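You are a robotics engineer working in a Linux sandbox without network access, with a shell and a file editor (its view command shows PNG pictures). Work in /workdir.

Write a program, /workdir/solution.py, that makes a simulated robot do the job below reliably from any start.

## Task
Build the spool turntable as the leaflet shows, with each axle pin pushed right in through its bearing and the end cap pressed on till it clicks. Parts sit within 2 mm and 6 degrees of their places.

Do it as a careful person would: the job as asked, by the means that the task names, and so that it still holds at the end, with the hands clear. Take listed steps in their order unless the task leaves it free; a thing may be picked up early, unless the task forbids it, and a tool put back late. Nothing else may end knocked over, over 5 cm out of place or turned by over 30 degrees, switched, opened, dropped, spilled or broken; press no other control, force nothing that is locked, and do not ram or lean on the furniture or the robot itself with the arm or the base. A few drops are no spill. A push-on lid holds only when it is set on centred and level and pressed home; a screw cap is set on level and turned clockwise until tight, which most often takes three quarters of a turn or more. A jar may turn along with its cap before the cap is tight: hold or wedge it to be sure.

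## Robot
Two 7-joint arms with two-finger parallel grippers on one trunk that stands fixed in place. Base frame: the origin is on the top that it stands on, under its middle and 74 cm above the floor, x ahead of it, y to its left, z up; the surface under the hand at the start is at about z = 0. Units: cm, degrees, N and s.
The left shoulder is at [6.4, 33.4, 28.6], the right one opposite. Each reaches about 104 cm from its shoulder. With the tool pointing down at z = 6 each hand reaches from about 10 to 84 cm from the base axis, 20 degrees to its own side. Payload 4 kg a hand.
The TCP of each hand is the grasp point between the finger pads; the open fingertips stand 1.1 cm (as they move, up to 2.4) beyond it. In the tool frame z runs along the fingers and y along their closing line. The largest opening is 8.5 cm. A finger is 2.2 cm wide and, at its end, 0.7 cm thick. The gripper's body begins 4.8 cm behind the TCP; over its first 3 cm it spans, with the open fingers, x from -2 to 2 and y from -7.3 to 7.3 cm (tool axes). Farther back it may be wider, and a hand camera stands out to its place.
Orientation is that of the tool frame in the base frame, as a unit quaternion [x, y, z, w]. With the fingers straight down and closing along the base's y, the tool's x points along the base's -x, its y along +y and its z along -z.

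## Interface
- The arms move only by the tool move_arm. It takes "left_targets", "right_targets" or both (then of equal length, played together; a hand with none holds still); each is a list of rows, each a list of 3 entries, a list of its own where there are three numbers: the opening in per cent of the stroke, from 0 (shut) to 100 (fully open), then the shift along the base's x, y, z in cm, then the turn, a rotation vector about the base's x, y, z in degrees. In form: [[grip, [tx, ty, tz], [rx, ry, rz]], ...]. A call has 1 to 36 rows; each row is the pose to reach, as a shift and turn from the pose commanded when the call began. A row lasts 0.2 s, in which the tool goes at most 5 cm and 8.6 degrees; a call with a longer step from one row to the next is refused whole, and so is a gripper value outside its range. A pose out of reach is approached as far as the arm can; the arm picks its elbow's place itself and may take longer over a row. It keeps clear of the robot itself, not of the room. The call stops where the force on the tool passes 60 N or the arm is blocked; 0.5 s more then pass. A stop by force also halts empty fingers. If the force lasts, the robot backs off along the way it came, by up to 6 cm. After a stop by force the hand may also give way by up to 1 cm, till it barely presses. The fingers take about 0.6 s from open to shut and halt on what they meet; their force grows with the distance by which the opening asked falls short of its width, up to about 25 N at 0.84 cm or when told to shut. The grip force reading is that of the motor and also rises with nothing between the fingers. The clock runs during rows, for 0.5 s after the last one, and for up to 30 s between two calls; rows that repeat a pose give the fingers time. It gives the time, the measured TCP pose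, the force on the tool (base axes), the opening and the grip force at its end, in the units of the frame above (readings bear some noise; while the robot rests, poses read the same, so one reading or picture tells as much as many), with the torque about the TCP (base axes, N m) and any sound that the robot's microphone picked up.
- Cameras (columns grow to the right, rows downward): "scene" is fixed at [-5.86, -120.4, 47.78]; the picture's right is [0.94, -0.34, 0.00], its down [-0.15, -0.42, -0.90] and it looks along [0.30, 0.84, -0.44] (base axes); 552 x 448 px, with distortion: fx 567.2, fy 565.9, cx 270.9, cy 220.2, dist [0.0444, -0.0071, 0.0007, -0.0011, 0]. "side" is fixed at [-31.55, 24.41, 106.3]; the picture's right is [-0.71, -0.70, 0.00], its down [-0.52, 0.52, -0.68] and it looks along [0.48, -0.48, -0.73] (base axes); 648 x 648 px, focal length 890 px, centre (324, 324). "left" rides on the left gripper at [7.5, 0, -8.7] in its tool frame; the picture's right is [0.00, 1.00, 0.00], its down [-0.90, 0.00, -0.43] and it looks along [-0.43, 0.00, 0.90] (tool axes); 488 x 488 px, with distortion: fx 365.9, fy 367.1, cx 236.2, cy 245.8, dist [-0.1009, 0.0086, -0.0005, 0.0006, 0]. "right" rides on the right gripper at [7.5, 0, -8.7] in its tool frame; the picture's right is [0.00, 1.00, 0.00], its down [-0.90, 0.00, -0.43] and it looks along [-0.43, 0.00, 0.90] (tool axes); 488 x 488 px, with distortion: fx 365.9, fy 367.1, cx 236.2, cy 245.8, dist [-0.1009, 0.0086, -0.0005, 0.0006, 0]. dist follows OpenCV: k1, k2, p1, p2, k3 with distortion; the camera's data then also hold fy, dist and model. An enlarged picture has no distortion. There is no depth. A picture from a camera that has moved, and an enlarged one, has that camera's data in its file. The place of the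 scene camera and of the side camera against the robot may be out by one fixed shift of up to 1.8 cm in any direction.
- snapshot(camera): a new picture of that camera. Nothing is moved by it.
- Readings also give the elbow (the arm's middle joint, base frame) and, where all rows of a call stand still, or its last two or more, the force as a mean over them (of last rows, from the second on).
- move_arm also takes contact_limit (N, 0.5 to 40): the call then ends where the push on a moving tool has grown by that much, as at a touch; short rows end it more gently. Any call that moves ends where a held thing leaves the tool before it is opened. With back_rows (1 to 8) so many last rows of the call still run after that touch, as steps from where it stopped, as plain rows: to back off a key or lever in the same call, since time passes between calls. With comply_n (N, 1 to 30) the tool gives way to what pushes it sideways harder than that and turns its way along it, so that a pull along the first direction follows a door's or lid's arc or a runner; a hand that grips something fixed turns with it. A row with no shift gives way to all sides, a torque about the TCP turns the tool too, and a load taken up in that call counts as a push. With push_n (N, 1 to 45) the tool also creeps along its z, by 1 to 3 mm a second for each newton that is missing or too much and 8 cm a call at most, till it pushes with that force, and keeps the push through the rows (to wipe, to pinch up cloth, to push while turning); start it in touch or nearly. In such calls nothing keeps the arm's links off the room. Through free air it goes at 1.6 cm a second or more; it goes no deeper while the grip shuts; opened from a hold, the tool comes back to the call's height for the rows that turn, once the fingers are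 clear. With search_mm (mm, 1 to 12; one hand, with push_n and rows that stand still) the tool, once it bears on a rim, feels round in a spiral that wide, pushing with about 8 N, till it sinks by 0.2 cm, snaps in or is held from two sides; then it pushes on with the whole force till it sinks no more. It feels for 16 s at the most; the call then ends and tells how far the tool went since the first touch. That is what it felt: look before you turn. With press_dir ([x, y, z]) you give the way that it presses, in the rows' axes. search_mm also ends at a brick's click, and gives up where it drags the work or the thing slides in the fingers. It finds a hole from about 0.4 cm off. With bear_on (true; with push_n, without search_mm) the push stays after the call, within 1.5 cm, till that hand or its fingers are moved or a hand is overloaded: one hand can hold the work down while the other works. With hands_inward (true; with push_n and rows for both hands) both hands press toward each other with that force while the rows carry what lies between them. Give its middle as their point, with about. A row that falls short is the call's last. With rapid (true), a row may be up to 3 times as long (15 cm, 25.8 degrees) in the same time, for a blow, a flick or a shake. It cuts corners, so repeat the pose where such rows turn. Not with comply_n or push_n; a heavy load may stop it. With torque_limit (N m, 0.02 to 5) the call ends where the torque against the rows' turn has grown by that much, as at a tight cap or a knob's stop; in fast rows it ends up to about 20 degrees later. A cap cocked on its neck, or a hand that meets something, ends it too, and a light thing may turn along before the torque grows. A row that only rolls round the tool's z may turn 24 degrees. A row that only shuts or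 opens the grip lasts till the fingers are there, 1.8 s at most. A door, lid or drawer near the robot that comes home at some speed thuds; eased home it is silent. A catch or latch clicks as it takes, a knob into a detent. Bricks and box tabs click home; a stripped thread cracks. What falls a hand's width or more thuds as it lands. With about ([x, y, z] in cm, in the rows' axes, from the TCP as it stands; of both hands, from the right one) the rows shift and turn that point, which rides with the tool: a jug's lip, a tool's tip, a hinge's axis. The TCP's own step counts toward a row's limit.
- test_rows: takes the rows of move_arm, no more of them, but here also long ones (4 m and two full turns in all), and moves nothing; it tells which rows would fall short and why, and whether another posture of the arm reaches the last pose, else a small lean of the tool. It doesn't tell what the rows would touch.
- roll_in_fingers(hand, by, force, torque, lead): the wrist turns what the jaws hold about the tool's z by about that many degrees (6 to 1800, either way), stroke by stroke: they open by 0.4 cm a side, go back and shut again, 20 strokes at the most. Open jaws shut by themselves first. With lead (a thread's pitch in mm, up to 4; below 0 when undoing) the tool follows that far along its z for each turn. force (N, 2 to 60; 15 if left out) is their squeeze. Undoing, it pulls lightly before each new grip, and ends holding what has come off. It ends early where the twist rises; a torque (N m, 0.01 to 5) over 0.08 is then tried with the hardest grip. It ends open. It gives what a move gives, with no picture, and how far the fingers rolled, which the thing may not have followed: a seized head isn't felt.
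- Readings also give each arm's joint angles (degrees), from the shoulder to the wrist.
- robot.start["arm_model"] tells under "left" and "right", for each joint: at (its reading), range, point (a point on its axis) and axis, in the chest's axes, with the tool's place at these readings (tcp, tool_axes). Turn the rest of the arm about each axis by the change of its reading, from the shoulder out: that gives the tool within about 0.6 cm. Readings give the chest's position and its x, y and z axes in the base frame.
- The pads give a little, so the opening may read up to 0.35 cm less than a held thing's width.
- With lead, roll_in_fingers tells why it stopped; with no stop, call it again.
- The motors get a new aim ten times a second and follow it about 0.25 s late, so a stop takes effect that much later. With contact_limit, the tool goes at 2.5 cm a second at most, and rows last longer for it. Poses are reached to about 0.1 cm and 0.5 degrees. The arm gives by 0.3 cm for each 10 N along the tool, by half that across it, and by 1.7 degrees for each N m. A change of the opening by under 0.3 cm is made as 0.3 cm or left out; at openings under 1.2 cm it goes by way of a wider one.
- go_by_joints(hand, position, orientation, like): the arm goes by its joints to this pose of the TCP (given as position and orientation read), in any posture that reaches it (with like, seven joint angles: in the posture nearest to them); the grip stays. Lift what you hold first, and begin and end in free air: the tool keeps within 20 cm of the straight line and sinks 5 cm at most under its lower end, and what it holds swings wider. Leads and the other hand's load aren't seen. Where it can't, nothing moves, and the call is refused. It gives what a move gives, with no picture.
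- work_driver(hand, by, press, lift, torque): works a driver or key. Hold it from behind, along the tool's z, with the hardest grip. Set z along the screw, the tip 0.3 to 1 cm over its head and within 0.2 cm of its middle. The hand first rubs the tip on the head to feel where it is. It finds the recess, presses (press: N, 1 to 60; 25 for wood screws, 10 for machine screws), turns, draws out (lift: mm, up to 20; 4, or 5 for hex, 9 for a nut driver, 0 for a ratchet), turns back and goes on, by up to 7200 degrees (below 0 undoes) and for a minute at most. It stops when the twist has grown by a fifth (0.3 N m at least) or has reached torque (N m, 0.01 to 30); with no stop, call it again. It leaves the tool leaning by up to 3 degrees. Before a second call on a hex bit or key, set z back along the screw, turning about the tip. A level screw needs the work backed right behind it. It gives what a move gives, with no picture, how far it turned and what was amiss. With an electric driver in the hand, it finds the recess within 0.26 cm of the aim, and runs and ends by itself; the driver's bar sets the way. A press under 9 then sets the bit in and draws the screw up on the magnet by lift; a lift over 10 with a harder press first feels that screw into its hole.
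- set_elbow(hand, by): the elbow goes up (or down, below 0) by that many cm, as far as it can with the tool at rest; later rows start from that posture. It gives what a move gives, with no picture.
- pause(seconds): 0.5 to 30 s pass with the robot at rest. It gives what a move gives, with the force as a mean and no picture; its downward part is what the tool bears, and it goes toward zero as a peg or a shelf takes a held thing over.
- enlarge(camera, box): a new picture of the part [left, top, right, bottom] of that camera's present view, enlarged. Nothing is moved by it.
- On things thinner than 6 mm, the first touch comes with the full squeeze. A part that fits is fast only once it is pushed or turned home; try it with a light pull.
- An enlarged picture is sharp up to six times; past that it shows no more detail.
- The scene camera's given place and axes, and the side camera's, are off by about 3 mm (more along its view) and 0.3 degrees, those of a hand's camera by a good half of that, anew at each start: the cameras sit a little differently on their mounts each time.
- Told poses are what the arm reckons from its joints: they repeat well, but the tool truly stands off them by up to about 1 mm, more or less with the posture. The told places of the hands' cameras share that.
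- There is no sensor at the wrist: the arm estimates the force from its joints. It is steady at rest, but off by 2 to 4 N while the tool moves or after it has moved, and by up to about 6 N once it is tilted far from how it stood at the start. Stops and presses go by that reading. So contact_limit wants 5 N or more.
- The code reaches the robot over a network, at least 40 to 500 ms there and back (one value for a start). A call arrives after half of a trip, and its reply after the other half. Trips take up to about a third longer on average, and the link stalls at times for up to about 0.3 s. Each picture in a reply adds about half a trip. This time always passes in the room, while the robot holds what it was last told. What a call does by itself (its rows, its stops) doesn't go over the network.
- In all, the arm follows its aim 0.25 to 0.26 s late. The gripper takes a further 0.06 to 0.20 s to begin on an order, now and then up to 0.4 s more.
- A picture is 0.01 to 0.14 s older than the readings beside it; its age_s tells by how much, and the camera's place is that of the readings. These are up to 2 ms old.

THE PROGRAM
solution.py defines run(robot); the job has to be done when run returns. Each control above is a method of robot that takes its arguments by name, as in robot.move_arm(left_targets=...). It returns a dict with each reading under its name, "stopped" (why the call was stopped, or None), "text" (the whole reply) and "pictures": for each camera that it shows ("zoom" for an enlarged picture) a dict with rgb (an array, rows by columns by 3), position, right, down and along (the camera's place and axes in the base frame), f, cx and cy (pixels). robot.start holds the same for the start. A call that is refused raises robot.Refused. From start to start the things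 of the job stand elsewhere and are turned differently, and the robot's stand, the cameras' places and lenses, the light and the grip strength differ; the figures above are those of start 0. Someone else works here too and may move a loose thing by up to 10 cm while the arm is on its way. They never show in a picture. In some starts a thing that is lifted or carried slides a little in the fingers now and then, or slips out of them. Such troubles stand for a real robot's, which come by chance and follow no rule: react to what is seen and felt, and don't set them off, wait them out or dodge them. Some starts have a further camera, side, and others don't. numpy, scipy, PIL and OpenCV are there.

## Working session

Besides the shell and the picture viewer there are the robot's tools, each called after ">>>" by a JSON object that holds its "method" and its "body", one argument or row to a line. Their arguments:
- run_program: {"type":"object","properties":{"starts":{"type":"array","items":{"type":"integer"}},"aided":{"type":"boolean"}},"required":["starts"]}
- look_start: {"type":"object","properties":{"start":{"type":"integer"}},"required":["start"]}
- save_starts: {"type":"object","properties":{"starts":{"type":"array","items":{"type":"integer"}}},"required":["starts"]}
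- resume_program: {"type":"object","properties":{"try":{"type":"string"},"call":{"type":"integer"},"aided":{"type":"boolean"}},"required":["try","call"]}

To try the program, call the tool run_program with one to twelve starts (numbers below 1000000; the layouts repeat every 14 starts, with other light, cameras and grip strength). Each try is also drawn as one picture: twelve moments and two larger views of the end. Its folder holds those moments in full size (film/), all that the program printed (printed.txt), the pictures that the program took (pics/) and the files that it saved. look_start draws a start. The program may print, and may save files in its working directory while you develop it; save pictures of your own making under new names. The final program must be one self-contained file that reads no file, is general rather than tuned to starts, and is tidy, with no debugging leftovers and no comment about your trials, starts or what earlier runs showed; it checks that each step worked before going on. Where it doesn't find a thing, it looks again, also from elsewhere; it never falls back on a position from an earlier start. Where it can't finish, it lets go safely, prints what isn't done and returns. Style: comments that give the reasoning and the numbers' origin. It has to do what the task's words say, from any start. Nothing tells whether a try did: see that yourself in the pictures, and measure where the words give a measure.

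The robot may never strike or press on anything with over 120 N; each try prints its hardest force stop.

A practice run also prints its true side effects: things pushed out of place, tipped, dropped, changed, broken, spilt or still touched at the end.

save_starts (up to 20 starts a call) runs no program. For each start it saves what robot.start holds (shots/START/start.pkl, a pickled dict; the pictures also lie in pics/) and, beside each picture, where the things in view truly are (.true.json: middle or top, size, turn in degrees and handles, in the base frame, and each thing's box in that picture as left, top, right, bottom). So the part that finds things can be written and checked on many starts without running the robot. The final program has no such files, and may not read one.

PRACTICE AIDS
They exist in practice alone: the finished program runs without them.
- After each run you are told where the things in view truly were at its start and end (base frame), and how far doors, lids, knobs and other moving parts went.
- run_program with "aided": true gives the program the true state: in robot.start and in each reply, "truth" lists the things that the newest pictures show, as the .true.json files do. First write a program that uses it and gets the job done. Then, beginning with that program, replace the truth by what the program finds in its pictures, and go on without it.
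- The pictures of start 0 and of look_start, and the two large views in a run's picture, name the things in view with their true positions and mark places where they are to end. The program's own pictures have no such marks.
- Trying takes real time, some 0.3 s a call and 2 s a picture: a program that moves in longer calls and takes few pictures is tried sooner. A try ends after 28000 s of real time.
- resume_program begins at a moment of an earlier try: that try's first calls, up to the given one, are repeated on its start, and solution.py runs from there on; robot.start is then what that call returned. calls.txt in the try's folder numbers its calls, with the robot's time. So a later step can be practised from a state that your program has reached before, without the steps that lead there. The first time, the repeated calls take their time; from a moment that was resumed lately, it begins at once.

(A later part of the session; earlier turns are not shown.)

```bash
cd /workdir && ls && wc -l src/* && cat dev.sh build.sh
```

```text
__pycache__
build.sh
dev.sh
dims.py
ed.py
exp
lg
lib.py
mont.py
pics
plotlay.py
py
runs
rv.py
shots
show.py
solution.py
src
start0
t
truths.py
vt.py
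   104 src/1_geo.py
   154 src/2_shapes.py
   177 src/3_vision.py
   116 src/4_map.py
   190 src/5_arm.py
   430 src/6_plan.py
   301 src/7_scene.py
   432 src/8_job.py
    76 src/dev0.py
    87 src/hooks.py
  2067 total
#!/bin/bash
# dev build: library + logging hooks
cd /workdir; ./build.sh; cat lib.py src/hooks.py > solution.py; python3 -m py_compile solution.py
#!/bin/bash
cd /workdir; cat src/[1-9]_*.py > lib.py
```

```bash
cd /workdir && cat src/1_geo.py src/2_shapes.py
```

```text
import copy
from contextlib import suppress
from functools import lru_cache
from itertools import chain, islice, permutations, product

import cv2
import numpy as np
from scipy import ndimage
from scipy.sparse.csgraph import dijkstra
from scipy.spatial import ConvexHull
from scipy.spatial.transform import Rotation

# ----------------------------------------------------------------------------------------------
# Geometry. Lengths are in cm, angles in degrees, poses are 4 x 4 matrices in the base frame.
# ----------------------------------------------------------------------------------------------

X, Y, Z = np.eye(3)
norm = np.linalg.norm


def unit(v):
    return v / max(norm(v), 1e-9)


def heading(angle):
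    """The level direction at that angle from x."""
    return np.array([np.cos(np.radians(angle)), np.sin(np.radians(angle)), 0.0])


def azimuth(v):
    return np.degrees(np.arctan2(v[..., 1], v[..., 0]))


def wrap(angle):
    return (angle + 180.0) % 360.0 - 180.0


def angle_between(a, b):
    return np.degrees(np.arccos(np.clip(unit(a) @ unit(b), -1, 1)))


def turn(axis, angle):
    """Rotation matrix about a unit axis (Rodrigues' formula)."""
    x, y, z = axis
    k = np.array([[0, -z, y], [z, 0, -x], [-y, x, 0]])
    return np.eye(3) + np.sin(np.radians(angle)) * k + (1 - np.cos(np.radians(angle))) * k @ k


def axes_along(way):
    """Three axes, as columns, of which the first points that way."""
    side = unit(np.cross(way, [1, 2, 3]))
    return np.array([unit(way), side, np.cross(unit(way), side)]).T


def rotation_vector(rotation):
    return Rotation.from_matrix(rotation).as_rotvec(degrees=True)


def pose(position=(0, 0, 0), rotation=None):
    result = np.eye(4)
    result[:3, 3] = position
    if rotation is not None:
        result[:3, :3] = rotation
    return result


def place_of(frame):
    return frame[:3, 3]


def inverse(frame):
    return pose(-frame[:3, :3].T @ frame[:3, 3], frame[:3, :3].T)


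def shifted(frame, shift):
    return pose(place_of(frame) + shift, frame[:3, :3])


def apply(frame, points):
    return np.asarray(points) @ frame[:3, :3].T + frame[:3, 3]


def level_distance(a, b):
    return np.hypot(a[0] - b[0], a[1] - b[1])


def tool_rotation(yaw, pitch=0.0, roll=0.0):
    """Fingers down, the camera looking toward `yaw`. A pitch above 0 points the fingers that way too."""
    return turn(Z, yaw) @ turn(X, roll) @ turn(Y, -pitch) @ np.diag([-1.0, 1.0, -1.0])


def tool_angles(frame):
    """The (yaw, pitch, roll) of tool_rotation that give this pose."""
    yaw, roll, tip = Rotation.from_matrix(frame[:3, :3] @ np.diag([-1.0, 1.0, -1.0])).as_euler('ZXY', degrees=True)
    return np.array([yaw, -tip, roll])


def straight(start, end, step, turn_step=6.0):
    """Poses from just after start to end, no more than step and turn_step apart."""
    vector = rotation_vector(end[:3, :3] @ start[:3, :3].T)
    shift = place_of(end) - place_of(start)
    count = int(max(norm(shift) / step, norm(vector) / turn_step)) + 1
    return [pose(place_of(start) + shift * k, turn(unit(vector), norm(vector) * k) @ start[:3, :3])
            for k in np.arange(1, count + 1) / count]


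# ----------------------------------------------------------------------------------------------
# Shapes of the hand and the parts, as unions of convex solids. The sizes are measured in
# enlarged hand-camera pictures; the bearing is a standard 608 (22 x 7 mm, 8 mm bore).
# ----------------------------------------------------------------------------------------------

class Solid:
    """A convex body or a flat patch. `colour` tells its outline from other edges: the colour lies
    inside the outline, or outside it for a hole. With traced=False it only hides other things."""

    def __init__(self, corners, colour=None, hole=False, traced=True):
        self.corners = np.asarray(corners, float)
        self.colour, self.hole, self.traced = colour, hole, traced
        flat = np.linalg.svd(self.corners - self.corners.mean(0), compute_uv=False)[2] < 1e-6
        self.faces = None if flat else np.unique(ConvexHull(self.corners).equations.round(5), axis=0)
        self.middle = self.corners.mean(0)
        self.radius = norm(self.corners - self.middle, axis=1).max()

    def distance(self, points):
        """How far each point lies outside the body, or a little less near its edges."""
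        return (points @ self.faces[:, :3].T + self.faces[:, 3]).max(1)

    def hides(self, points, eye):
        """For each point, whether the line of sight to it runs through the body."""
        if self.faces is None:
            return np.zeros(len(points), bool)
        normals, offsets = self.faces[:, :3], self.faces[:, 3] + 0.02      # grazing doesn't count
        slope = (points - eye) @ normals.T
        crossing = -(normals @ eye + offsets) / np.where(abs(slope) < 1e-9, 1e-9, slope)
        enters = np.where(slope < 0, crossing, 0).max(1)
        leaves = np.where(slope >= 0, crossing, 1).min(1)
        return enters < np.minimum(leaves, 1)


def rings(*profile, sides=40):
    """Corners of a body of revolution about z, from (radius, height) pairs."""
    angles = np.arange(sides) * 2 * np.pi / sides
    return np.vstack([np.c_[r * np.cos(angles), r * np.sin(angles), np.full(sides, z)] for r, z in profile])


def box(xs, ys, zs):
    return np.array([[x, y, z] for x in xs for y in ys for z in zs], float)


# Base: the origin lies on the table under the post, and x points to the first fork.
BASE_RADIUS, BASE_TOP, SHOULDER_TOP, POST_TOP = 6.1, 0.37, 2.85, 6.0
FORK_RADIUS, FORK_OUTSIDE, AXLE_HEIGHT = 5.0, 5.96, 1.6


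def fork_wall(fork, inner, outer):
    corners = []
    for x, r in ((inner, 0.715), (inner + 0.09, 0.805), (outer - 0.09, 0.805), (outer, 0.715)):
        corners += [(x, r * np.cos(a), AXLE_HEIGHT + r * np.sin(a)) for a in np.linspace(0, np.pi, 13)]
        corners += [(x, -r, BASE_TOP), (x, r, BASE_TOP)]
    return Solid(np.array(corners) @ turn(Z, 120 * fork).T)


def fork_hole(fork, radius):
    circle = rings((0.5, 0), sides=24)[:, [2, 0, 1]] + [radius, 0, AXLE_HEIGHT]
    return Solid(circle @ turn(Z, 120 * fork).T)


BASE_DISC = Solid(rings((BASE_RADIUS, 0.12), (BASE_RADIUS, BASE_TOP), sides=64), 'orange')
FORKS = [fork_wall(k, *wall) for k in range(3) for wall in ((4.05, 4.605), (5.415, FORK_OUTSIDE))]
FORKS += [fork_hole(k, radius) for k in range(3) for radius in (4.05, FORK_OUTSIDE)]
POST = [Solid(rings((0.59, BASE_TOP), (0.59, SHOULDER_TOP), sides=20), traced=False),
        Solid(rings((0.395, SHOULDER_TOP), (0.395, POST_TOP - 0.1), (0.3, POST_TOP), sides=24))]

# The other parts have their axis along z. The bearing is known by its red seals, as its bare steel
# only mirrors what is around. The pin's origin is under its head, and z points to its tip.
SEAL_RADII = 0.584, 0.95
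PIN_HEAD, PIN_SHANK = 1.55, 1.95
PLATTER_RADIUS, HUB_RADIUS, HUB_TOP = 6.8, 2.6, 2.2
CAP_HEIGHT = 1.5
SHAPES = {
    'base': [BASE_DISC] + FORKS + POST,
    'bearing': [Solid(rings((1.05, -0.345), (1.1, -0.295), (1.1, 0.295), (1.05, 0.345)))]
    + [Solid(rings((radius, side * 0.34)), 'red', hole=radius == SEAL_RADII[0])
       for radius in SEAL_RADII for side in (-1, 1)],
    'pin': [Solid(rings((0.7, -PIN_HEAD), (0.808, 0.1 - PIN_HEAD), (0.808, 0), sides=6), 'green'),
            Solid(rings((0.375, 0), (0.375, PIN_SHANK - 0.1), (0.275, PIN_SHANK), sides=24), 'green')],
    'platter': [Solid(rings((PLATTER_RADIUS, 0), (PLATTER_RADIUS, 0.4), sides=64)),
                Solid(rings((HUB_RADIUS, 0.4), (HUB_RADIUS, HUB_TOP)), traced=False),
                Solid(rings((HUB_RADIUS - 0.015, HUB_TOP))), Solid(rings((0.55, HUB_TOP), sides=24))],
    'cap': [Solid(rings((1.06, -0.75), (1.1, -0.71), (1.1, 0.6), (0.95, 0.75)), 'red'), Solid(rings((0.42, -0.75), sides=24))],
}

CAMERA_PLACE = np.array([7.5, 0.0, -8.7])
CAMERA_AXES = np.array([Y, unit(np.array([-0.903, 0, -0.43])), unit(np.array([-0.43, 0, 0.903]))])
OPEN = 8.5


def fingertip(width):
    """How far the fingertips stand beyond the TCP: each pad swings on links 5.7 cm long."""
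    return 2.42 - 5.7 + np.sqrt(5.7 ** 2 - (width / 2 - 0.6) ** 2)


def hand_corners(width, margin=0.0):
    """The convex pieces of a hand in its tool frame: a pad, its backing and its links on each side,
    then palm, wrist, cable box, camera and camera housing."""
    tip, pad, m = fingertip(width), width / 2, margin
    links = [(pad + 0.15 - m, tip - 3.75 + m), (pad + 1.3, tip - 3.6 + m), (pad + 3.1 + m, tip - 4.3 + m),
             (6.5 + 0.06 * width + m, -7.0), (6.7, -9.0), (0.6 - m, -8.0)]
    finger = [box((-1.1 - m, 1.1 + m), (pad - m, pad + 0.7 + m), (tip - 3.75, tip + m)),
              box((-0.8 - m, 0.8 + m), (pad + 0.7, pad + 1.3 + m), (tip - 3.75, tip - 0.7 + m)),
              np.array([(side * (m + (1.5 if z > -5 else 2.0)), y, z) for y, z in links for side in (-1, 1)])]
    return finger + [piece * [1, -1, 1] for piece in finger] + [
        box((-2 - m, 2 + m), (-2.4, 2.4), (-10, -4.7 + m)), rings((3.8, -10), (4.6, -33), sides=12),
        box((-5.4, -3), (-1.7, 1.7), (-11.8, -8.1)), box((6.4, 9.7), (-1.5, 1.5), (-11.4, -8.0)),
        box((3, 7.6), (-4.5, 4.5), (-16, -14))]


def hand_solids(width, margin):
    """The pieces that the hand's own camera can see."""
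    return [Solid(corners, traced=False) for corners in hand_corners(width, margin)[:7]]


def surface_points(corners, spacing):
    """Points spread over the surface of a convex body."""
    points = []
    for triangle in corners[ConvexHull(corners).simplices]:
        count = int(norm(triangle - np.roll(triangle, 1, 0), axis=1).max() / spacing) + 1
        a, b = np.triu_indices(count + 1)
        points.append(np.c_[a, b - a, count - b] @ triangle / count)
    points = np.vstack(points)
    return np.vstack([corners, points[np.unique(np.rint(points / spacing), axis=0, return_index=True)[1]]])


@lru_cache(maxsize=None)
def hand_points(width):
    """Close together on the fingers, which work among the parts, and wider apart behind them."""
    spacings = [0.6, 0.8, 1.1] * 2 + [1.0, 2.5, 1.2, 1.2, 1.5]
    return np.vstack([surface_points(*piece) for piece in zip(hand_corners(width), spacings)])


PART_POINTS = {kind: np.vstack([surface_points(solid.corners, 0.8) for solid in shape if solid.faces is not None])
               for kind, shape in SHAPES.items()}
RADII = {kind: norm(points[:, :2], axis=1).max() for kind, points in PART_POINTS.items()}

# The bearing rack is screwed to the table: a plate, three slots for standing bearings and a peg.
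RACK_SLOTS, RACK_PEG = (-4.75, -0.75, 3.25), 6.65
RACK = [Solid(box((-9.3, 9.3), (-1.5, 1.5), (0, 0.4)))]
RACK += [Solid(box((x - 0.7, x + 0.7), (-0.9, 0.9), (0.4, 1.1))) for x in RACK_SLOTS]

# The table stands against a wall, which is 60 cm or more ahead of the robot.
WALL = 58.0

# The robot's own trunk: a foot, a plate over it and a pole that leans back. Each arm stands on a column.
TRUNK = [Solid(rings((4.9, 0), (4.9, 5), (3.8, 9), sides=16)), Solid(box((-11, 6.8), (-2.9, 2.9), (9, 11.5))),
         Solid(np.vstack([box((-2.3, 2.3), (-2.3, 2.3), [11]), box((-16, -2), (-5, 5), [75])]))]
COLUMN = Solid(np.vstack([rings((5.0, 0), (5.0, 75), sides=16), box([-5.8], (-2, 2), (0, 12))]))
# The robot keeps its hands over a cm away from a column, and swings its elbow about if asked to go nearer.
COLUMN_GUARD = Solid(rings((5.8, 0), (5.8, 75), sides=16))
```

```bash
cd /workdir && cat src/3_vision.py src/4_map.py
```

```text
# ----------------------------------------------------------------------------------------------
# Pictures, and poses found by laying a shape's outlines onto the edges in a picture.
# ----------------------------------------------------------------------------------------------

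class Picture:
    """An enlarged (so distortion-free) picture of a hand camera, with the pose and opening of the hand."""

    def __init__(self, data, tool, width, mount):
        self.rgb = cv2.GaussianBlur(data['rgb'].astype(np.float32), (0, 0), 0.8)
        self.axes = np.array([data['right'], data['down'], data['along']], float)
        self.eye = apply(tool, mount)
        self.focal, self.centre = data['f'], np.array([data['cx'], data['cy']])
        self.tool, self.width = tool, width
        self.hand = [(solid, tool) for solid in hand_solids(width, 0.06)]

    def project(self, points):
        local = (points - self.eye) @ self.axes.T
        return self.centre + self.focal * local[..., :2] / np.maximum(local[..., 2:], 0.5)

    def on_level(self, pixels, height):
        """Where the lines of sight through these pixels meet a level plane."""
        rays = ((pixels - self.centre) / self.focal) @ self.axes[:2] + self.axes[2]
        return self.eye + rays * ((height - self.eye[2]) / np.minimum(rays[..., 2:], -0.05))

    def scale(self, point):
        """Pixels for each cm at that point."""
        return self.focal / max((point - self.eye) @ self.axes[2], 1.0)

    def shows(self, pixels, border=3):
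        return ((pixels > border) & (pixels < np.array(self.rgb.shape[1::-1]) - 1 - border)).all(-1)

    def colour(self, name):
        """0 to 1 for each pixel. Channel differences are taken against the brightness, so that they
        hold in shade and under a colour cast; each ramp lies midway between the part and its rivals."""
        if name == 'lighter':
            return 2 * np.log(self.rgb.mean(2) + 5)
        red, green, blue = self.rgb.transpose(2, 0, 1) / (self.rgb.max(2) + 10)
        score = {'green': green - np.maximum(red, blue) - 0.12,
                 'red': red - green - 1.5 * np.maximum(green - blue, 0) - 0.15,
                 'orange': np.minimum(red - blue - 0.3, 2 * (green - blue) - 0.15)}[name]
        return np.clip(score / 0.2, 0, 1)

    def blueness(self):
        smooth = cv2.GaussianBlur(self.rgb, (0, 0), 1.0) + 8
        return np.log(smooth[..., 2] / smooth[..., 0])

    def glints(self):
        """Spots a fifth lighter than the 3 cm around them, in any channel: that is how bare steel shows."""
        size = 2 * int(1.6 * self.focal / self.eye[2]) + 1
        around = cv2.medianBlur(np.clip(self.rgb, 0, 255).astype(np.uint8), size)
        lighter = ((self.rgb + 10) / (around + 10.0)).max(2) > 1.2
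        spots = lighter & (self.colour('orange') < 0.5) & (self.colour('green') < 0.5)
        return cv2.morphologyEx(spots.astype(np.uint8), cv2.MORPH_CLOSE, np.ones((7, 7), np.uint8))

    def covered_by(self, bodies):
        """The pixels that these (solid, pose) pairs fill, with a border of a few pixels."""
        mask = np.zeros(self.rgb.shape[:2], np.uint8)
        for solid, frame in bodies:
            corners = apply(frame, solid.corners)
            if ((corners - self.eye) @ self.axes[2]).max() > 1:
                cv2.fillConvexPoly(mask, cv2.convexHull(self.project(corners).astype(np.int32)), 1)
        return cv2.dilate(mask, np.ones((11, 11), np.uint8)) > 0


def sample(image, pixels):
    pixels = pixels.astype(np.float32)
    return cv2.remap(image, pixels[..., 0], pixels[..., 1], cv2.INTER_LINEAR, borderMode=cv2.BORDER_REPLICATE)


def outline(picture, solid, frame, spacing=5.0):
    """Points along the solid's outline as the camera sees it, and their outward normals in the picture."""
    corners = apply(frame, solid.corners)
    pixels = picture.project(corners)
    order = cv2.convexHull(pixels.astype(np.float32), returnPoints=False)[:, 0]
    following = np.roll(order, -1)
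    sides = pixels[following] - pixels[order]
    lengths = np.maximum(norm(sides, axis=1), 1e-6)
    ends = np.cumsum(lengths)
    along = np.arange(spacing / 2, ends[-1], max(spacing, ends[-1] / 400))
    side = np.searchsorted(ends, along)
    share = 1 - (ends[side] - along) / lengths[side]
    points = corners[order[side]] + share[:, None] * (corners[following[side]] - corners[order[side]])
    return points, sides[side][:, ::-1] * [1, -1] / lengths[side, None]


def visible_outlines(picture, shape, frame, others):
    """(solid, points, normals) for what can be seen of the shape. `others` are (solid, pose) in the way."""
    for solid in shape:
        if solid.traced:
            points, normals = outline(picture, solid, frame)
            seen = picture.shows(picture.project(points), 6)
            for other, where in [(s, frame) for s in shape if s is not solid] + list(others):
                back = inverse(where)
                seen[seen] = ~other.hides(apply(back, points[seen]), apply(back, picture.eye))
            if seen.any():
                yield solid, points[seen], normals[seen]


def nearest_edges(picture, pixels, normals, reach, colour):
    """Along each normal, how many pixels away the likeliest edge lies, and how clear it is (0 to 1)."""
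    steps = np.arange(-reach - 4, reach + 5)
    lines = pixels[:, None] + steps[:, None] * normals[:, None]
    profile = sample(picture.rgb, lines)
    contrast = norm(profile[:, 2:] - profile[:, :-2], axis=2)[:, 2:-2]
    before, here, after = contrast[:, :-2], contrast[:, 1:-1], contrast[:, 2:]
    clear = np.where((here >= before) & (here > after), here ** 2 / (here ** 2 + 8.0 ** 2), 0)
    if colour is not None:
        inside = sample(colour, lines)
        clear = clear * np.clip(1.5 * (inside[:, :-8] - inside[:, 8:]), 0, 1)
    steps = steps[4:-4]
    best = (np.arange(len(pixels)), (clear * np.exp(-(steps / reach) ** 2)).argmax(1))
    fraction = 0.5 * (after - before)[best] / np.maximum((2 * here - before - after)[best], 1e-6)
    return steps[best[1]] + np.clip(fraction, -0.5, 0.5), clear[best]


class Fit:
    """A pose, the share of the visible outline that lies on edges, and that outline's length in cm."""

    def __init__(self, frame, support=0.0, length=0.0):
        self.pose, self.support, self.length = frame, support, length
        self.score = (support - 0.4) * length if length else -np.inf       # up to 0.4 can match by chance


def fit(picture, shape, guess, spread, reach, others=(), axes=np.eye(3)):
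    """Refine a pose. `spread` is how far the guess may be off: along the three `axes` in cm, then
    about them in degrees. Edges are sought up to `reach` cm from the outline, then ever nearer."""
    spread = np.array(spread, float)
    scale = picture.scale(place_of(guess))
    colours = {solid.colour: picture.colour(solid.colour) for solid in shape if solid.colour}
    size = max(norm(solid.middle) + solid.radius for solid in shape) + reach
    sight = unit(place_of(guess) - picture.eye)
    others = [(solid, where) for solid, where in picture.hand + list(others)
              if norm(np.cross(apply(where, solid.middle) - picture.eye, sight)) < solid.radius + size]
    change, frame, result = np.zeros(6), guess, Fit(guess)
    for share in (1, 1, 0.6, 0.35, 0.2, 0.1, 0):
        search = int(max(4, reach * scale * share))
        rows, misses, clarity = [], [], []
        for solid, points, normals in visible_outlines(picture, shape, frame, others):
            colour = colours.get(solid.colour)
            pixels = picture.project(points)
            miss, clear = nearest_edges(picture, pixels, normals, search, 1 - colour if solid.hole else colour)
            # How each point moves along its normal for a shift and a turn of the body.
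            gradient = np.array([((picture.project(points + 0.01 * axis) - pixels) * normals).sum(1) / 0.01
                                 for axis in np.eye(3)]).T
            rows.append(np.c_[gradient @ axes, np.radians(np.cross(points - place_of(frame), gradient)) @ axes])
            misses.append(miss)
            clarity.append(clear)
        if not rows:
            return Fit(guess)
        rows, misses, clarity = np.vstack(rows), np.concatenate(misses), np.concatenate(clarity)
        step = np.zeros(6)
        for tolerance in np.geomspace(search, max(search / 5, 0.8), 5):
            weights = clarity / (1 + ((misses - rows @ step) / tolerance) ** 2) ** 2
            # Neighbouring points share their errors, so each counts as if it were good to 2 px.
            weighted = rows.T * weights / 2.0 ** 2
            step = np.linalg.solve(weighted @ rows + np.diag(spread ** -2), weighted @ misses - change / spread ** 2)
        change = change + step
        vector = axes @ change[3:]
        frame = pose(place_of(guess) + axes @ change[:3], turn(unit(vector), norm(vector)) @ guess[:3, :3])
        matched = (abs(misses - rows @ step) < max(1.5, 0.025 * scale)) & (clarity > 0.25)
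        result = Fit(frame, matched.mean(), len(rows) * 5.0 / scale)
    return result


# The light grey side faces of the fully open fingers, in the tool frame.
FINGER_FACES = [Solid(box([1.04], [side * 4.45, side * 4.965], [-2.61, 0.87]), 'lighter') for side in (-1, 1)]


def measure_mount(picture):
    """Where the camera sits on the hand, from where it sees the open fingers; None if they are unclear."""
    bare = copy.copy(picture)
    bare.hand = []
    found = fit(bare, FINGER_FACES, picture.tool, [0.4] * 3 + [0.15] * 3, 0.6, (), picture.tool[:3, :3])
    error = place_of(found.pose) - place_of(picture.tool)
    return apply(inverse(picture.tool), picture.eye - error) if found.support > 0.7 else None


# ----------------------------------------------------------------------------------------------
# The table from above: where the parts roughly lie, and what else stands in the way.
# ----------------------------------------------------------------------------------------------

CELL = 0.25
GRID = np.stack(np.meshgrid(np.arange(-25, 62, CELL), np.arange(-105, 55, CELL), indexing='ij'), -1)


def cell_of(points):
    index = np.rint((np.asarray(points)[..., :2] - GRID[0, 0]) / CELL).astype(int)
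    return np.clip(index[..., 0], 0, GRID.shape[0] - 1), np.clip(index[..., 1], 0, GRID.shape[1] - 1)


def ring_kernel(inner, outer):
    steps = np.arange(-int(outer / CELL), int(outer / CELL) + 1) * CELL
    radius = np.hypot(*np.meshgrid(steps, steps))
    return ((radius >= inner) & (radius <= outer)).astype(np.uint8)


def grown(mask, distance):
    return cv2.dilate(mask.astype(np.uint8), ring_kernel(0, distance)) > 0


def footprints(bodies):
    """The cells over which these (solid, pose) pairs lie."""
    mask = np.zeros(GRID.shape[:2], np.uint8)
    for solid, frame in bodies:
        cells = np.column_stack(cell_of(apply(frame, solid.corners))[::-1]).astype(np.int32)
        cv2.fillConvexPoly(mask, cv2.convexHull(cells), 1)
    return mask > 0


class TopView:
    """Counts for each cell of the table how many pictures showed it, and in which colour."""

    def __init__(self):
        self.seen = np.zeros(GRID.shape[:2], np.float32)
        self.votes = {name: self.seen.copy() for name in ('table', 'grey', 'green', 'red', 'orange', 'steel')}

    def add(self, picture, table_blueness, in_the_way):
        # Half a cm up is about the middle of the parts, so that they keep their place from all sides.
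        points = np.dstack([GRID, np.full(GRID.shape[:2], 0.5)])
        pixels = picture.project(points)
        steep = norm(GRID - picture.eye[:2], axis=2) < 2 * picture.eye[2]
        covered = picture.covered_by(picture.hand + in_the_way).astype(np.float32)
        seen = picture.shows(pixels) & steep & (sample(covered, pixels) == 0)
        colours = {name: picture.colour(name) for name in ('green', 'red', 'orange')}
        plain = np.maximum.reduce(list(colours.values())) < 0.3
        # Grey things are about 0.24 less blue than the table under any light.
        offset = picture.blueness() - table_blueness
        colours['table'] = plain & (abs(offset) < 0.125)
        colours['grey'] = plain & (offset < -0.125) & (offset > -0.5)
        colours['steel'] = picture.glints()
        self.seen += seen
        for name, image in colours.items():
            self.votes[name] += seen * sample(image.astype(np.float32), pixels)

    def share(self, name):
        return self.votes[name] / np.maximum(self.seen, 1)

    def blobs(self, share, smallest, largest, ground=False):
        """The points of each patch of that area (cm2) that has table, or known `ground`, around it,
        the clearest first. That leaves out the leaflets' drawings and bits of other equipment."""
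        labels, _ = ndimage.label(share > 0.45)
        areas = np.bincount(labels.ravel()) * CELL ** 2
        found = []
        for label in np.flatnonzero((areas >= smallest) & (areas <= largest)):
            patch = labels == label
            around = grown(patch, 1.75) & ~grown(patch, 0.75) & (self.seen > 0)
            clear = np.maximum(self.share('table'), ground)[around].mean() if around.any() else 0
            if clear > 0.55:
                found.append((clear * share[patch].mean(), GRID[patch]))
        return [points for _, points in sorted(found, key=lambda entry: -entry[0])]

    def disc(self, name, radius, ground):
        """The middle of the best disc of that colour and size with table or known `ground` around it, or None."""
        def mean(share, kernel):
            def spread(image):
                return cv2.filter2D(image, -1, kernel / kernel.sum(), borderType=cv2.BORDER_CONSTANT)
            seen = spread(np.minimum(self.seen, 1))
            return np.where(seen > 0.4, spread(share * (self.seen > 0)) / np.maximum(seen, 0.4), 0)
        inside = mean(self.share(name), ring_kernel(radius - 2.5, radius - 0.25))
        outside = mean(np.maximum(self.share('table'), ground), ring_kernel(radius + 0.25, radius + 1.5))
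        best = np.unravel_index((inside + outside).argmax(), inside.shape)
        return GRID[best] if inside[best] > 0.7 and outside[best] > 0.55 else None

    def rack(self):
        """The pose of the bearing rack, a grey strip of 18.5 x 3 cm, with x toward the flat bearing."""
        for points in self.blobs(self.share('grey') + self.share('red'), 35, 90):
            centre, sides, angle = cv2.minAreaRect(points.astype(np.float32))
            if 17 < max(sides) < 21 and min(sides) < 5:
                along = heading(angle if sides[0] > sides[1] else angle + 90)
                offsets = (points - centre) @ along[:2]
                redness = self.share('red')[cell_of(points)]
                sign = 1 if redness[offsets > 6].sum() > redness[offsets < -6].sum() else -1
                return pose([*centre, 0], turn(Z, azimuth(sign * along)))
        return None

    def obstacles(self, explained):
        """Where the table is, and how high things may be where no picture showed it. The `explained`
        cells hold known things."""
        # Only what hangs together with the table counts as free: the leaflets have table-blue drawings.
        labels, _ = ndimage.label((self.votes['table'] > 0.6) | explained)
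        free = labels == 1 + np.bincount(labels.ravel(), minlength=2)[1:].argmax()
        # Wide unknown areas are the leaflets or what lies past the table. A leaflet is 27 cm high
        # and leans away at 58 degrees, so count up from the last free cell on the robot's side.
        kernel = np.ones((int(8 / CELL) + 1, int(24 / CELL) + 1), np.uint8)
        wide = grown(cv2.morphologyEx((~free).astype(np.uint8), cv2.MORPH_OPEN, kernel), 3.0) & ~free
        rows = np.arange(len(free))[:, None]
        last_free = np.maximum.accumulate(np.where(free, rows, -1), axis=0)
        slope = np.where(last_free < 0, 0, np.minimum(1 + 1.7 * CELL * (rows - last_free), 28))
        # The other equipment on the table is up to 8 cm high. Thin lines are edges and scratches.
        small = cv2.morphologyEx((~free & ~wide).astype(np.uint8), cv2.MORPH_OPEN, ring_kernel(0, 1.25))
        return ~wide, np.where(wide, slope, 9.0 * small).astype(np.float32)
```

```bash
cd /workdir && cat src/5_arm.py src/hooks.py
```

```text
# ----------------------------------------------------------------------------------------------
# One arm: what it can reach, and its moves and pictures.
# ----------------------------------------------------------------------------------------------

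class Setback(Exception):
    """Something didn't go as planned. The step is tried again from what is seen then."""


class Failure(Exception):
    """The job cannot be finished."""


# From arm_model: shoulder to elbow, elbow to wrist, and wrist to TCP.
UPPER_ARM, FOREARM, WRIST = 42.1, 31.4, 30.95


class Arm:
    def __init__(self, robot, name):
        self.robot, self.name = robot, name
        self.shoulder = np.array(robot.start['chest position']) + [*robot.start['arm_model'][name]['point'][0][:2], 0]
        self.lens = robot.start['pictures'][name]
        self.mounts = []
        self.table_blueness = None
        self.load, self.grasp = None, None       # the part in the fingers, and its pose in the tool frame
        self.taken_from, self.mishaps = None, 0  # where that part lay, and how often placing it has failed
        self.grip = 100.0
        self.shunned = []                        # tool poses at which something has failed
        self.rested = True
        self.read(robot.start)

    def read(self, reply):
        self.tool = pose(reply[self.name + '_position'],
                         Rotation.from_quat(reply[self.name + '_orientation']).as_matrix())
        self.width = reply[self.name + '_width']
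        self.force = np.array(reply[self.name + '_contact_force'])
        if self.load:
            self.load.pose = self.tool @ self.grasp
        return reply

    # ---- Reach

    def strain(self, tools):
        """For an array of tool poses: 0 where the arm is at ease with its elbow up, more near a limit,
        and infinite past it. The limits are those of the joints, less a margin. The upper arm also
        has to lean toward the wrist: if it passes the vertical, joint 1 can run round to its end."""
        pointing = tools[..., :3, 2]
        wrist = tools[..., :3, 3] - WRIST * pointing - self.shoulder
        span = norm(wrist, axis=-1, keepdims=True)
        outward = wrist / span
        upward = Z - outward * outward[..., 2:]
        upward /= norm(upward, axis=-1, keepdims=True)
        along = (span ** 2 + FOREARM ** 2 - UPPER_ARM ** 2) / (2 * span)
        forearm = (along * outward - np.sqrt(np.maximum(FOREARM ** 2 - along ** 2, 0)) * upward) / FOREARM
        hinge = np.cross(forearm, pointing)
        bend = np.degrees(np.arctan2(norm(hinge, axis=-1), (forearm * pointing).sum(-1)))
        spin = np.degrees(np.arctan2((hinge * tools[..., :3, 0]).sum(-1), -(hinge * tools[..., :3, 1]).sum(-1)))
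        # Joint 5 turns the hinge of the wrist out of the level when the tool leans sideways.
        twist = np.degrees(np.arccos(np.clip((hinge * np.cross(upward, outward)).sum(-1)
                                             / np.maximum(norm(hinge, axis=-1), 1e-6), -1, 1)))
        elbow_out = ((wrist - FOREARM * forearm) * wrist)[..., :2].sum(-1) / norm(wrist[..., :2], axis=-1)
        room = np.stack([(span[..., 0] - 25.2) / 2, (72.3 - span[..., 0]) / 3, (elbow_out - 2) / 5,
                         (bend - 15) / 12, (112 - bend) / 8,
                         (163 - abs(spin)) / 20, (80 - twist) / 25, (150 - abs(azimuth(wrist))) / 10,
                         (110 + np.sign(self.shoulder[1]) * azimuth(wrist)) / 30])          # not behind the trunk
        return np.where((room > 0).all(0), 0.3 * (np.maximum(1 - room, 0) ** 2).sum(0), np.inf)

    def coordinates(self, tool):
        """Numbers in which a straight line is an easy motion for the joints: the wrist's distance and
        bearing from the shoulder, the TCP's height, the tool's lean (two angles) and its spin."""
        wrist = place_of(tool) - WRIST * tool[:3, 2] - self.shoulder
        local = turn(Z, -azimuth(wrist)) @ tool[:3, :3]
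        lean = unit(np.cross(-Z, local[:, 2])) * angle_between(-Z, local[:, 2])
        spin = azimuth((turn(unit(lean), -norm(lean)) @ local)[:, 0])
        return np.array([np.hypot(*wrist[:2]), azimuth(wrist), tool[2, 3], lean[0], lean[1], spin])

    def tool_at(self, coordinates):
        distance, bearing, height, *lean, spin = coordinates
        lean = np.array([*lean, 0])
        rotation = turn(Z, bearing) @ turn(unit(lean), norm(lean)) @ tool_rotation(180 + spin)
        position = self.shoulder + distance * heading(bearing) + WRIST * rotation[:, 2]
        return pose([*position[:2], height], rotation)

    def swing(self, start, end):
        """Poses along a straight line in those coordinates, at most 3 cm and 7 degrees apart."""
        probes = [self.tool_at(start + (end - start) * k) for k in np.linspace(0, 1, 9)]
        count = 8 * max(max(norm(place_of(b) - place_of(a)) / 3, norm(rotation_vector(b[:3, :3] @ a[:3, :3].T)) / 7)
                        for a, b in zip(probes, probes[1:]))
        return [self.tool_at(start + (end - start) * k) for k in np.linspace(0, 1, int(count) + 2)[1:]]

    # ---- Moves

    def rows(self, path):
        """Rows count from the commanded pose. Counting them from the measured one instead takes
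        out whatever error the last move left."""
        rows, last = [], np.zeros(3)
        for goal in path:
            vector = rotation_vector(goal[:3, :3] @ self.tool[:3, :3].T)
            last = min(vector, vector - 360 * unit(vector), key=lambda option: norm(option - last))     # past half a turn
            rows.append([float(self.grip), (place_of(goal) - place_of(self.tool)).tolist(), last.tolist()])
        return rows

    def would_reach(self, path, then):
        """The robot's own test, which also knows where the arm would meet the rest of the robot."""
        every = len(path) // 30 + 1
        try:
            reply = self.robot.test_rows(**{self.name + '_targets': self.rows([*path[::-every][::-1], *then])})
        except self.robot.Refused:
            return False
        return not reply.get(self.name + ' hand would fall short')

    def command(self, path, **options):
        self.rested = False
        try:
            return self.read(self.robot.move_arm(**{self.name + '_targets': self.rows(path)}, **options))
        except self.robot.Refused as reason:
            raise Setback(f'a move was refused ({reason})')

    def follow(self, path, **options):
        # 24 rows keep a call's whole turn under 180 degrees.
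        for first in range(0, len(path), 24):
            reply = self.command(path[first:first + 24], **options)
            if reply['stopped']:
                raise Setback(f'the {self.name} arm stopped: {reply["stopped"]}')
            if norm(place_of(self.tool) - place_of(path[first:first + 24][-1])) > 1.0:
                raise Setback(f'the {self.name} arm fell short')

    def go(self, goal, step=2.0):
        self.follow(straight(self.tool, goal, step))

    def settle(self, goal):
        """Correct an error of place above half a mm, which is about the least that the joints resolve."""
        for _ in range(2):
            if norm(place_of(goal) - place_of(self.tool)) > 0.05 or not np.allclose(goal[:3, :3], self.tool[:3, :3], atol=0.015):
                self.go(goal, 1.0)

    def feel(self, goal, step=0.3, limit=7.0):
        """Go slowly, and stop at a touch. The force reading wanders by up to 4 N in motion.
        Returns how far short of the goal the hand is."""
        reply = self.command(straight(self.tool, goal, max(step, norm(place_of(goal) - place_of(self.tool)) / 34)),
                             contact_limit=limit)
        return norm(place_of(goal) - place_of(self.tool)) if reply['stopped'] else 0.0

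    def open_to(self, width):
        self.grip = float(np.clip(100 * width / OPEN, 0, 100))
        self.command([self.tool] * 2)

    def raise_elbow(self):
        """The elbow drifts sideways in long moves, and that uses up the range of the wrist."""
        try:
            self.read(self.robot.set_elbow(hand=self.name, by=20))
        except self.robot.Refused:
            pass

    def has_dropped(self):
        return self.load is not None and self.width < held_width(self.load.kind, self.grasp) - 0.45

    def wait(self, seconds):
        self.read(self.robot.pause(seconds=seconds))
        self.rested = True

    # ---- Pictures

    @property
    def mount(self):
        return np.median(self.mounts, axis=0) if self.mounts else CAMERA_PLACE

    @property
    def eye(self):
        return apply(self.tool, self.mount)

    def look(self, points=None, border=0.5):
        """A picture of those points and `border` cm around them, or else of the whole view."""
        if not self.rested:
            self.wait(0.5)           # a picture is a little older than the readings that go with it
        size = self.lens['rgb'].shape[0] - 1
        low, side = np.zeros(2), size
        if points is not None:
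            local = (apply(inverse(self.tool), points) - self.mount) @ CAMERA_AXES.T
            depth = np.maximum(local[:, 2:], 3.0)
            slopes = np.clip(local[:, :2] / depth, -1, 1)
            slopes *= 1 + self.lens.get('dist', [0])[0] * (slopes ** 2).sum(1, keepdims=True)
            pixels = np.clip(self.lens['f'] * slopes + [self.lens['cx'], self.lens['cy']], 0, size)
            # Past six times a picture shows no more detail.
            side = int(np.clip(np.ptp(pixels, axis=0).max() + 2 * border * self.lens['f'] / depth.mean(), size / 6, size))
            low = np.clip((pixels.min(0) + pixels.max(0) - side) / 2, 0, size - side)
        left, top = int(low[0]), int(low[1])
        reply = self.robot.enlarge(camera=self.name, box=[left, top, left + side, top + side])
        return Picture(reply['pictures']['zoom'], self.tool, self.width, self.mount)


# ======== development hooks (never in the final program) ========
import pickle, time, traceback
np.set_printoptions(precision=2, suppress=True, linewidth=200)
NAMES = {'base': 'turntable base', 'bearing': 'ball bearing', 'pin': 'axle pin', 'platter': 'platter', 'cap': 'end cap'}
LOG, REC, STATE = [], [], {'t': 0, 'truth': None, 'n': 0, 'data': None, 'job': None}
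def log(*a):
    LOG.append(f"{STATE['n']:4d} {STATE['t']:6.1f} " + ' '.join(str(x) for x in a))
class Spy:
    def __init__(s, robot): s._r = robot; s.start = robot.start; s.Refused = robot.Refused
    def __getattr__(s, name):
        def call(**kw):
            STATE['n'] += 1
            if STATE['n'] > 1100 or STATE.get('bad', 0) > 8: raise RuntimeError('dev guard')
            try: r = getattr(s._r, name)(**kw)
            except s.Refused as e:
                log('REFUSED', name, e); raise
            STATE['t'] = r.get('t', STATE['t']); STATE['truth'] = r.get('truth') or STATE['truth']
            if name == 'enlarge': STATE['data'] = r['pictures']['zoom']
            keys = ('t:', 'left_', 'right_', 'chest', 'right joints allow', 'left joints allow', 'truth')
            extra = ' | '.join(l for l in r['text'].split('\n') if l and not l.startswith(keys))
            if name == 'move_arm':
                h = 'left' if 'left_targets' in kw else 'right'
                T = pose(r[h + '_position'], Rotation.from_quat(r[h + '_orientation']).as_matrix())
                log('    mv', h[0], len(kw[h + '_targets']), 'feel' if 'contact_limit' in kw else '', place_of(T), tool_angles(T).round().astype(int), 'F', np.array(r[h + '_contact_force']), 'w', r[h + '_width'], 'q', np.round(r[h + '_joint angles']).astype(int), r['stopped'] or '', extra[:300])
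            elif name == 'test_rows':
                if 'in reach' not in extra: log('    test', extra[:300])
            elif name != 'enlarge' and ('sound' in extra.lower() or 'hear' in extra.lower()): log('   ', name, extra[:200])
            return r
        return call
def truth_error(kind, frame):
    c = apply(frame, {'base': 3.0, 'platter': 1.1, 'pin': 0.2}.get(kind, 0) * Z)
    ts = [t for t in STATE['truth'] or [] if t['name'] == NAMES[kind]]
    if not ts: return ''
    t = min(ts, key=lambda t: norm(c - t['centre']))
    return f"err {c - t['centre']} T {t['centre']} y{t['yaw']:.0f} t{t['tilt']}"
_sight = Scene.sight
def sight(self, arm, part, guesses, spread, reach, axes=np.eye(3)):
    t0 = time.process_time(); f = _sight(self, arm, part, guesses, spread, reach, axes)
    import sys; who = sys._getframe(1).f_code.co_name.replace('<listcomp>', 'lead')
    near = min(guesses, key=lambda g: norm(g - f.pose))
    log(f"  see#{len(REC)} {who} {arm.name[0]} {part.kind} s={f.support:.2f} L={f.length:.0f} d={place_of(f.pose) - place_of(near)} a={norm(rotation_vector(f.pose[:3,:3] @ near[:3,:3].T)):.1f} z={f.pose[2,3]:.2f}", truth_error(part.kind, f.pose), f"{time.process_time() - t0:.1f}s")
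    record(arm, who=who, kind=part.kind, guesses=guesses, spread=spread, reach=reach, axes=axes, result=f.pose, support=f.support,
           parts=[(p.kind, p.pose) for p in self.room.parts if p.found and p is not part], rack=self.room.rack[0][1] if self.room.rack else None)
    return f
Scene.sight = sight
def record(arm, **kw):
    d = dict(STATE['data']); d['rgb'] = cv2.imencode('.jpg', d['rgb'], [1, 97, cv2.IMWRITE_JPEG_SAMPLING_FACTOR, cv2.IMWRITE_JPEG_SAMPLING_FACTOR_444])[1]
    REC.append(dict(kw, data=d, tool=arm.tool, width=arm.width, mount=arm.mount, arm=arm.name, truth=STATE['truth'], n=STATE['n'], tint=arm.table_blueness))
_look = Arm.look
def look(self, points=None, border=0.5):
    p = _look(self, points, border)
    if points is None: log(f'  wide#{len(REC)}', self.name[0]); record(self, who='wide', kind=None)
    return p
Arm.look = look
def traced(cls, name, describe=lambda *a: '', after=None):
    inner = getattr(cls, name)
    def outer(self, *a, **k):
        log(name.upper(), describe(self, *a))
        try: r = inner(self, *a, **k)
        except Setback as e:
            log('!!', name, e); raise
        if after: log('  ->', after(self, *a))
        return r
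    setattr(cls, name, outer)
traced(Job, 'pick', lambda s, p: f"{p.part.kind} {p.arm.name} -> {p.seat.name} cost {p.cost:.1f} at {place_of(p.part.pose)} {tool_angles(p.part.pose @ inverse(p.grasp)).round()}")
traced(Job, 'place', lambda s, a, seat: seat.name)
traced(Job, 'inspect', lambda s, p: p.kind, lambda s, p: f"misfit {p.seat.name} {np.array(misfit(p, p.seat))}")
for n in ('push_pin_home', 'press_cap', 'recover', 'put_down', 'move_base'): traced(Job, n)
traced(Scene, 'search', lambda s, p, *a: p.kind)
traced(Scene, 'identify', lambda s, p, place: f'{p.kind} {place}')
traced(Scene, 'survey', after=lambda s: f"mounts {[(len(a.mounts), (a.mount - CAMERA_PLACE).round(2).tolist(), round(float(a.table_blueness), 2)) for a in s.arms]}")
_recover = Job.recover
def recover(self): STATE['bad'] = STATE.get('bad', 0) + 1; _recover(self)
Job.recover = recover
_init = Job.__init__
def init(self, robot): _init(self, robot); STATE['job'] = self
Job.__init__ = init
_run = run
def run(robot):
    try: _run(Spy(robot))
    except Exception: print(traceback.format_exc()[-900:])
    finally:
        print('calls', STATE['n'], 't', STATE['t'], 'pics', len(REC), 'cpu', round(time.process_time()))
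        open('log.txt', 'w').write('\n'.join(LOG) + '\n')
        pickle.dump(dict(rec=REC, heights=STATE['job'].room.heights), open('rec.pkl', 'wb'))
```

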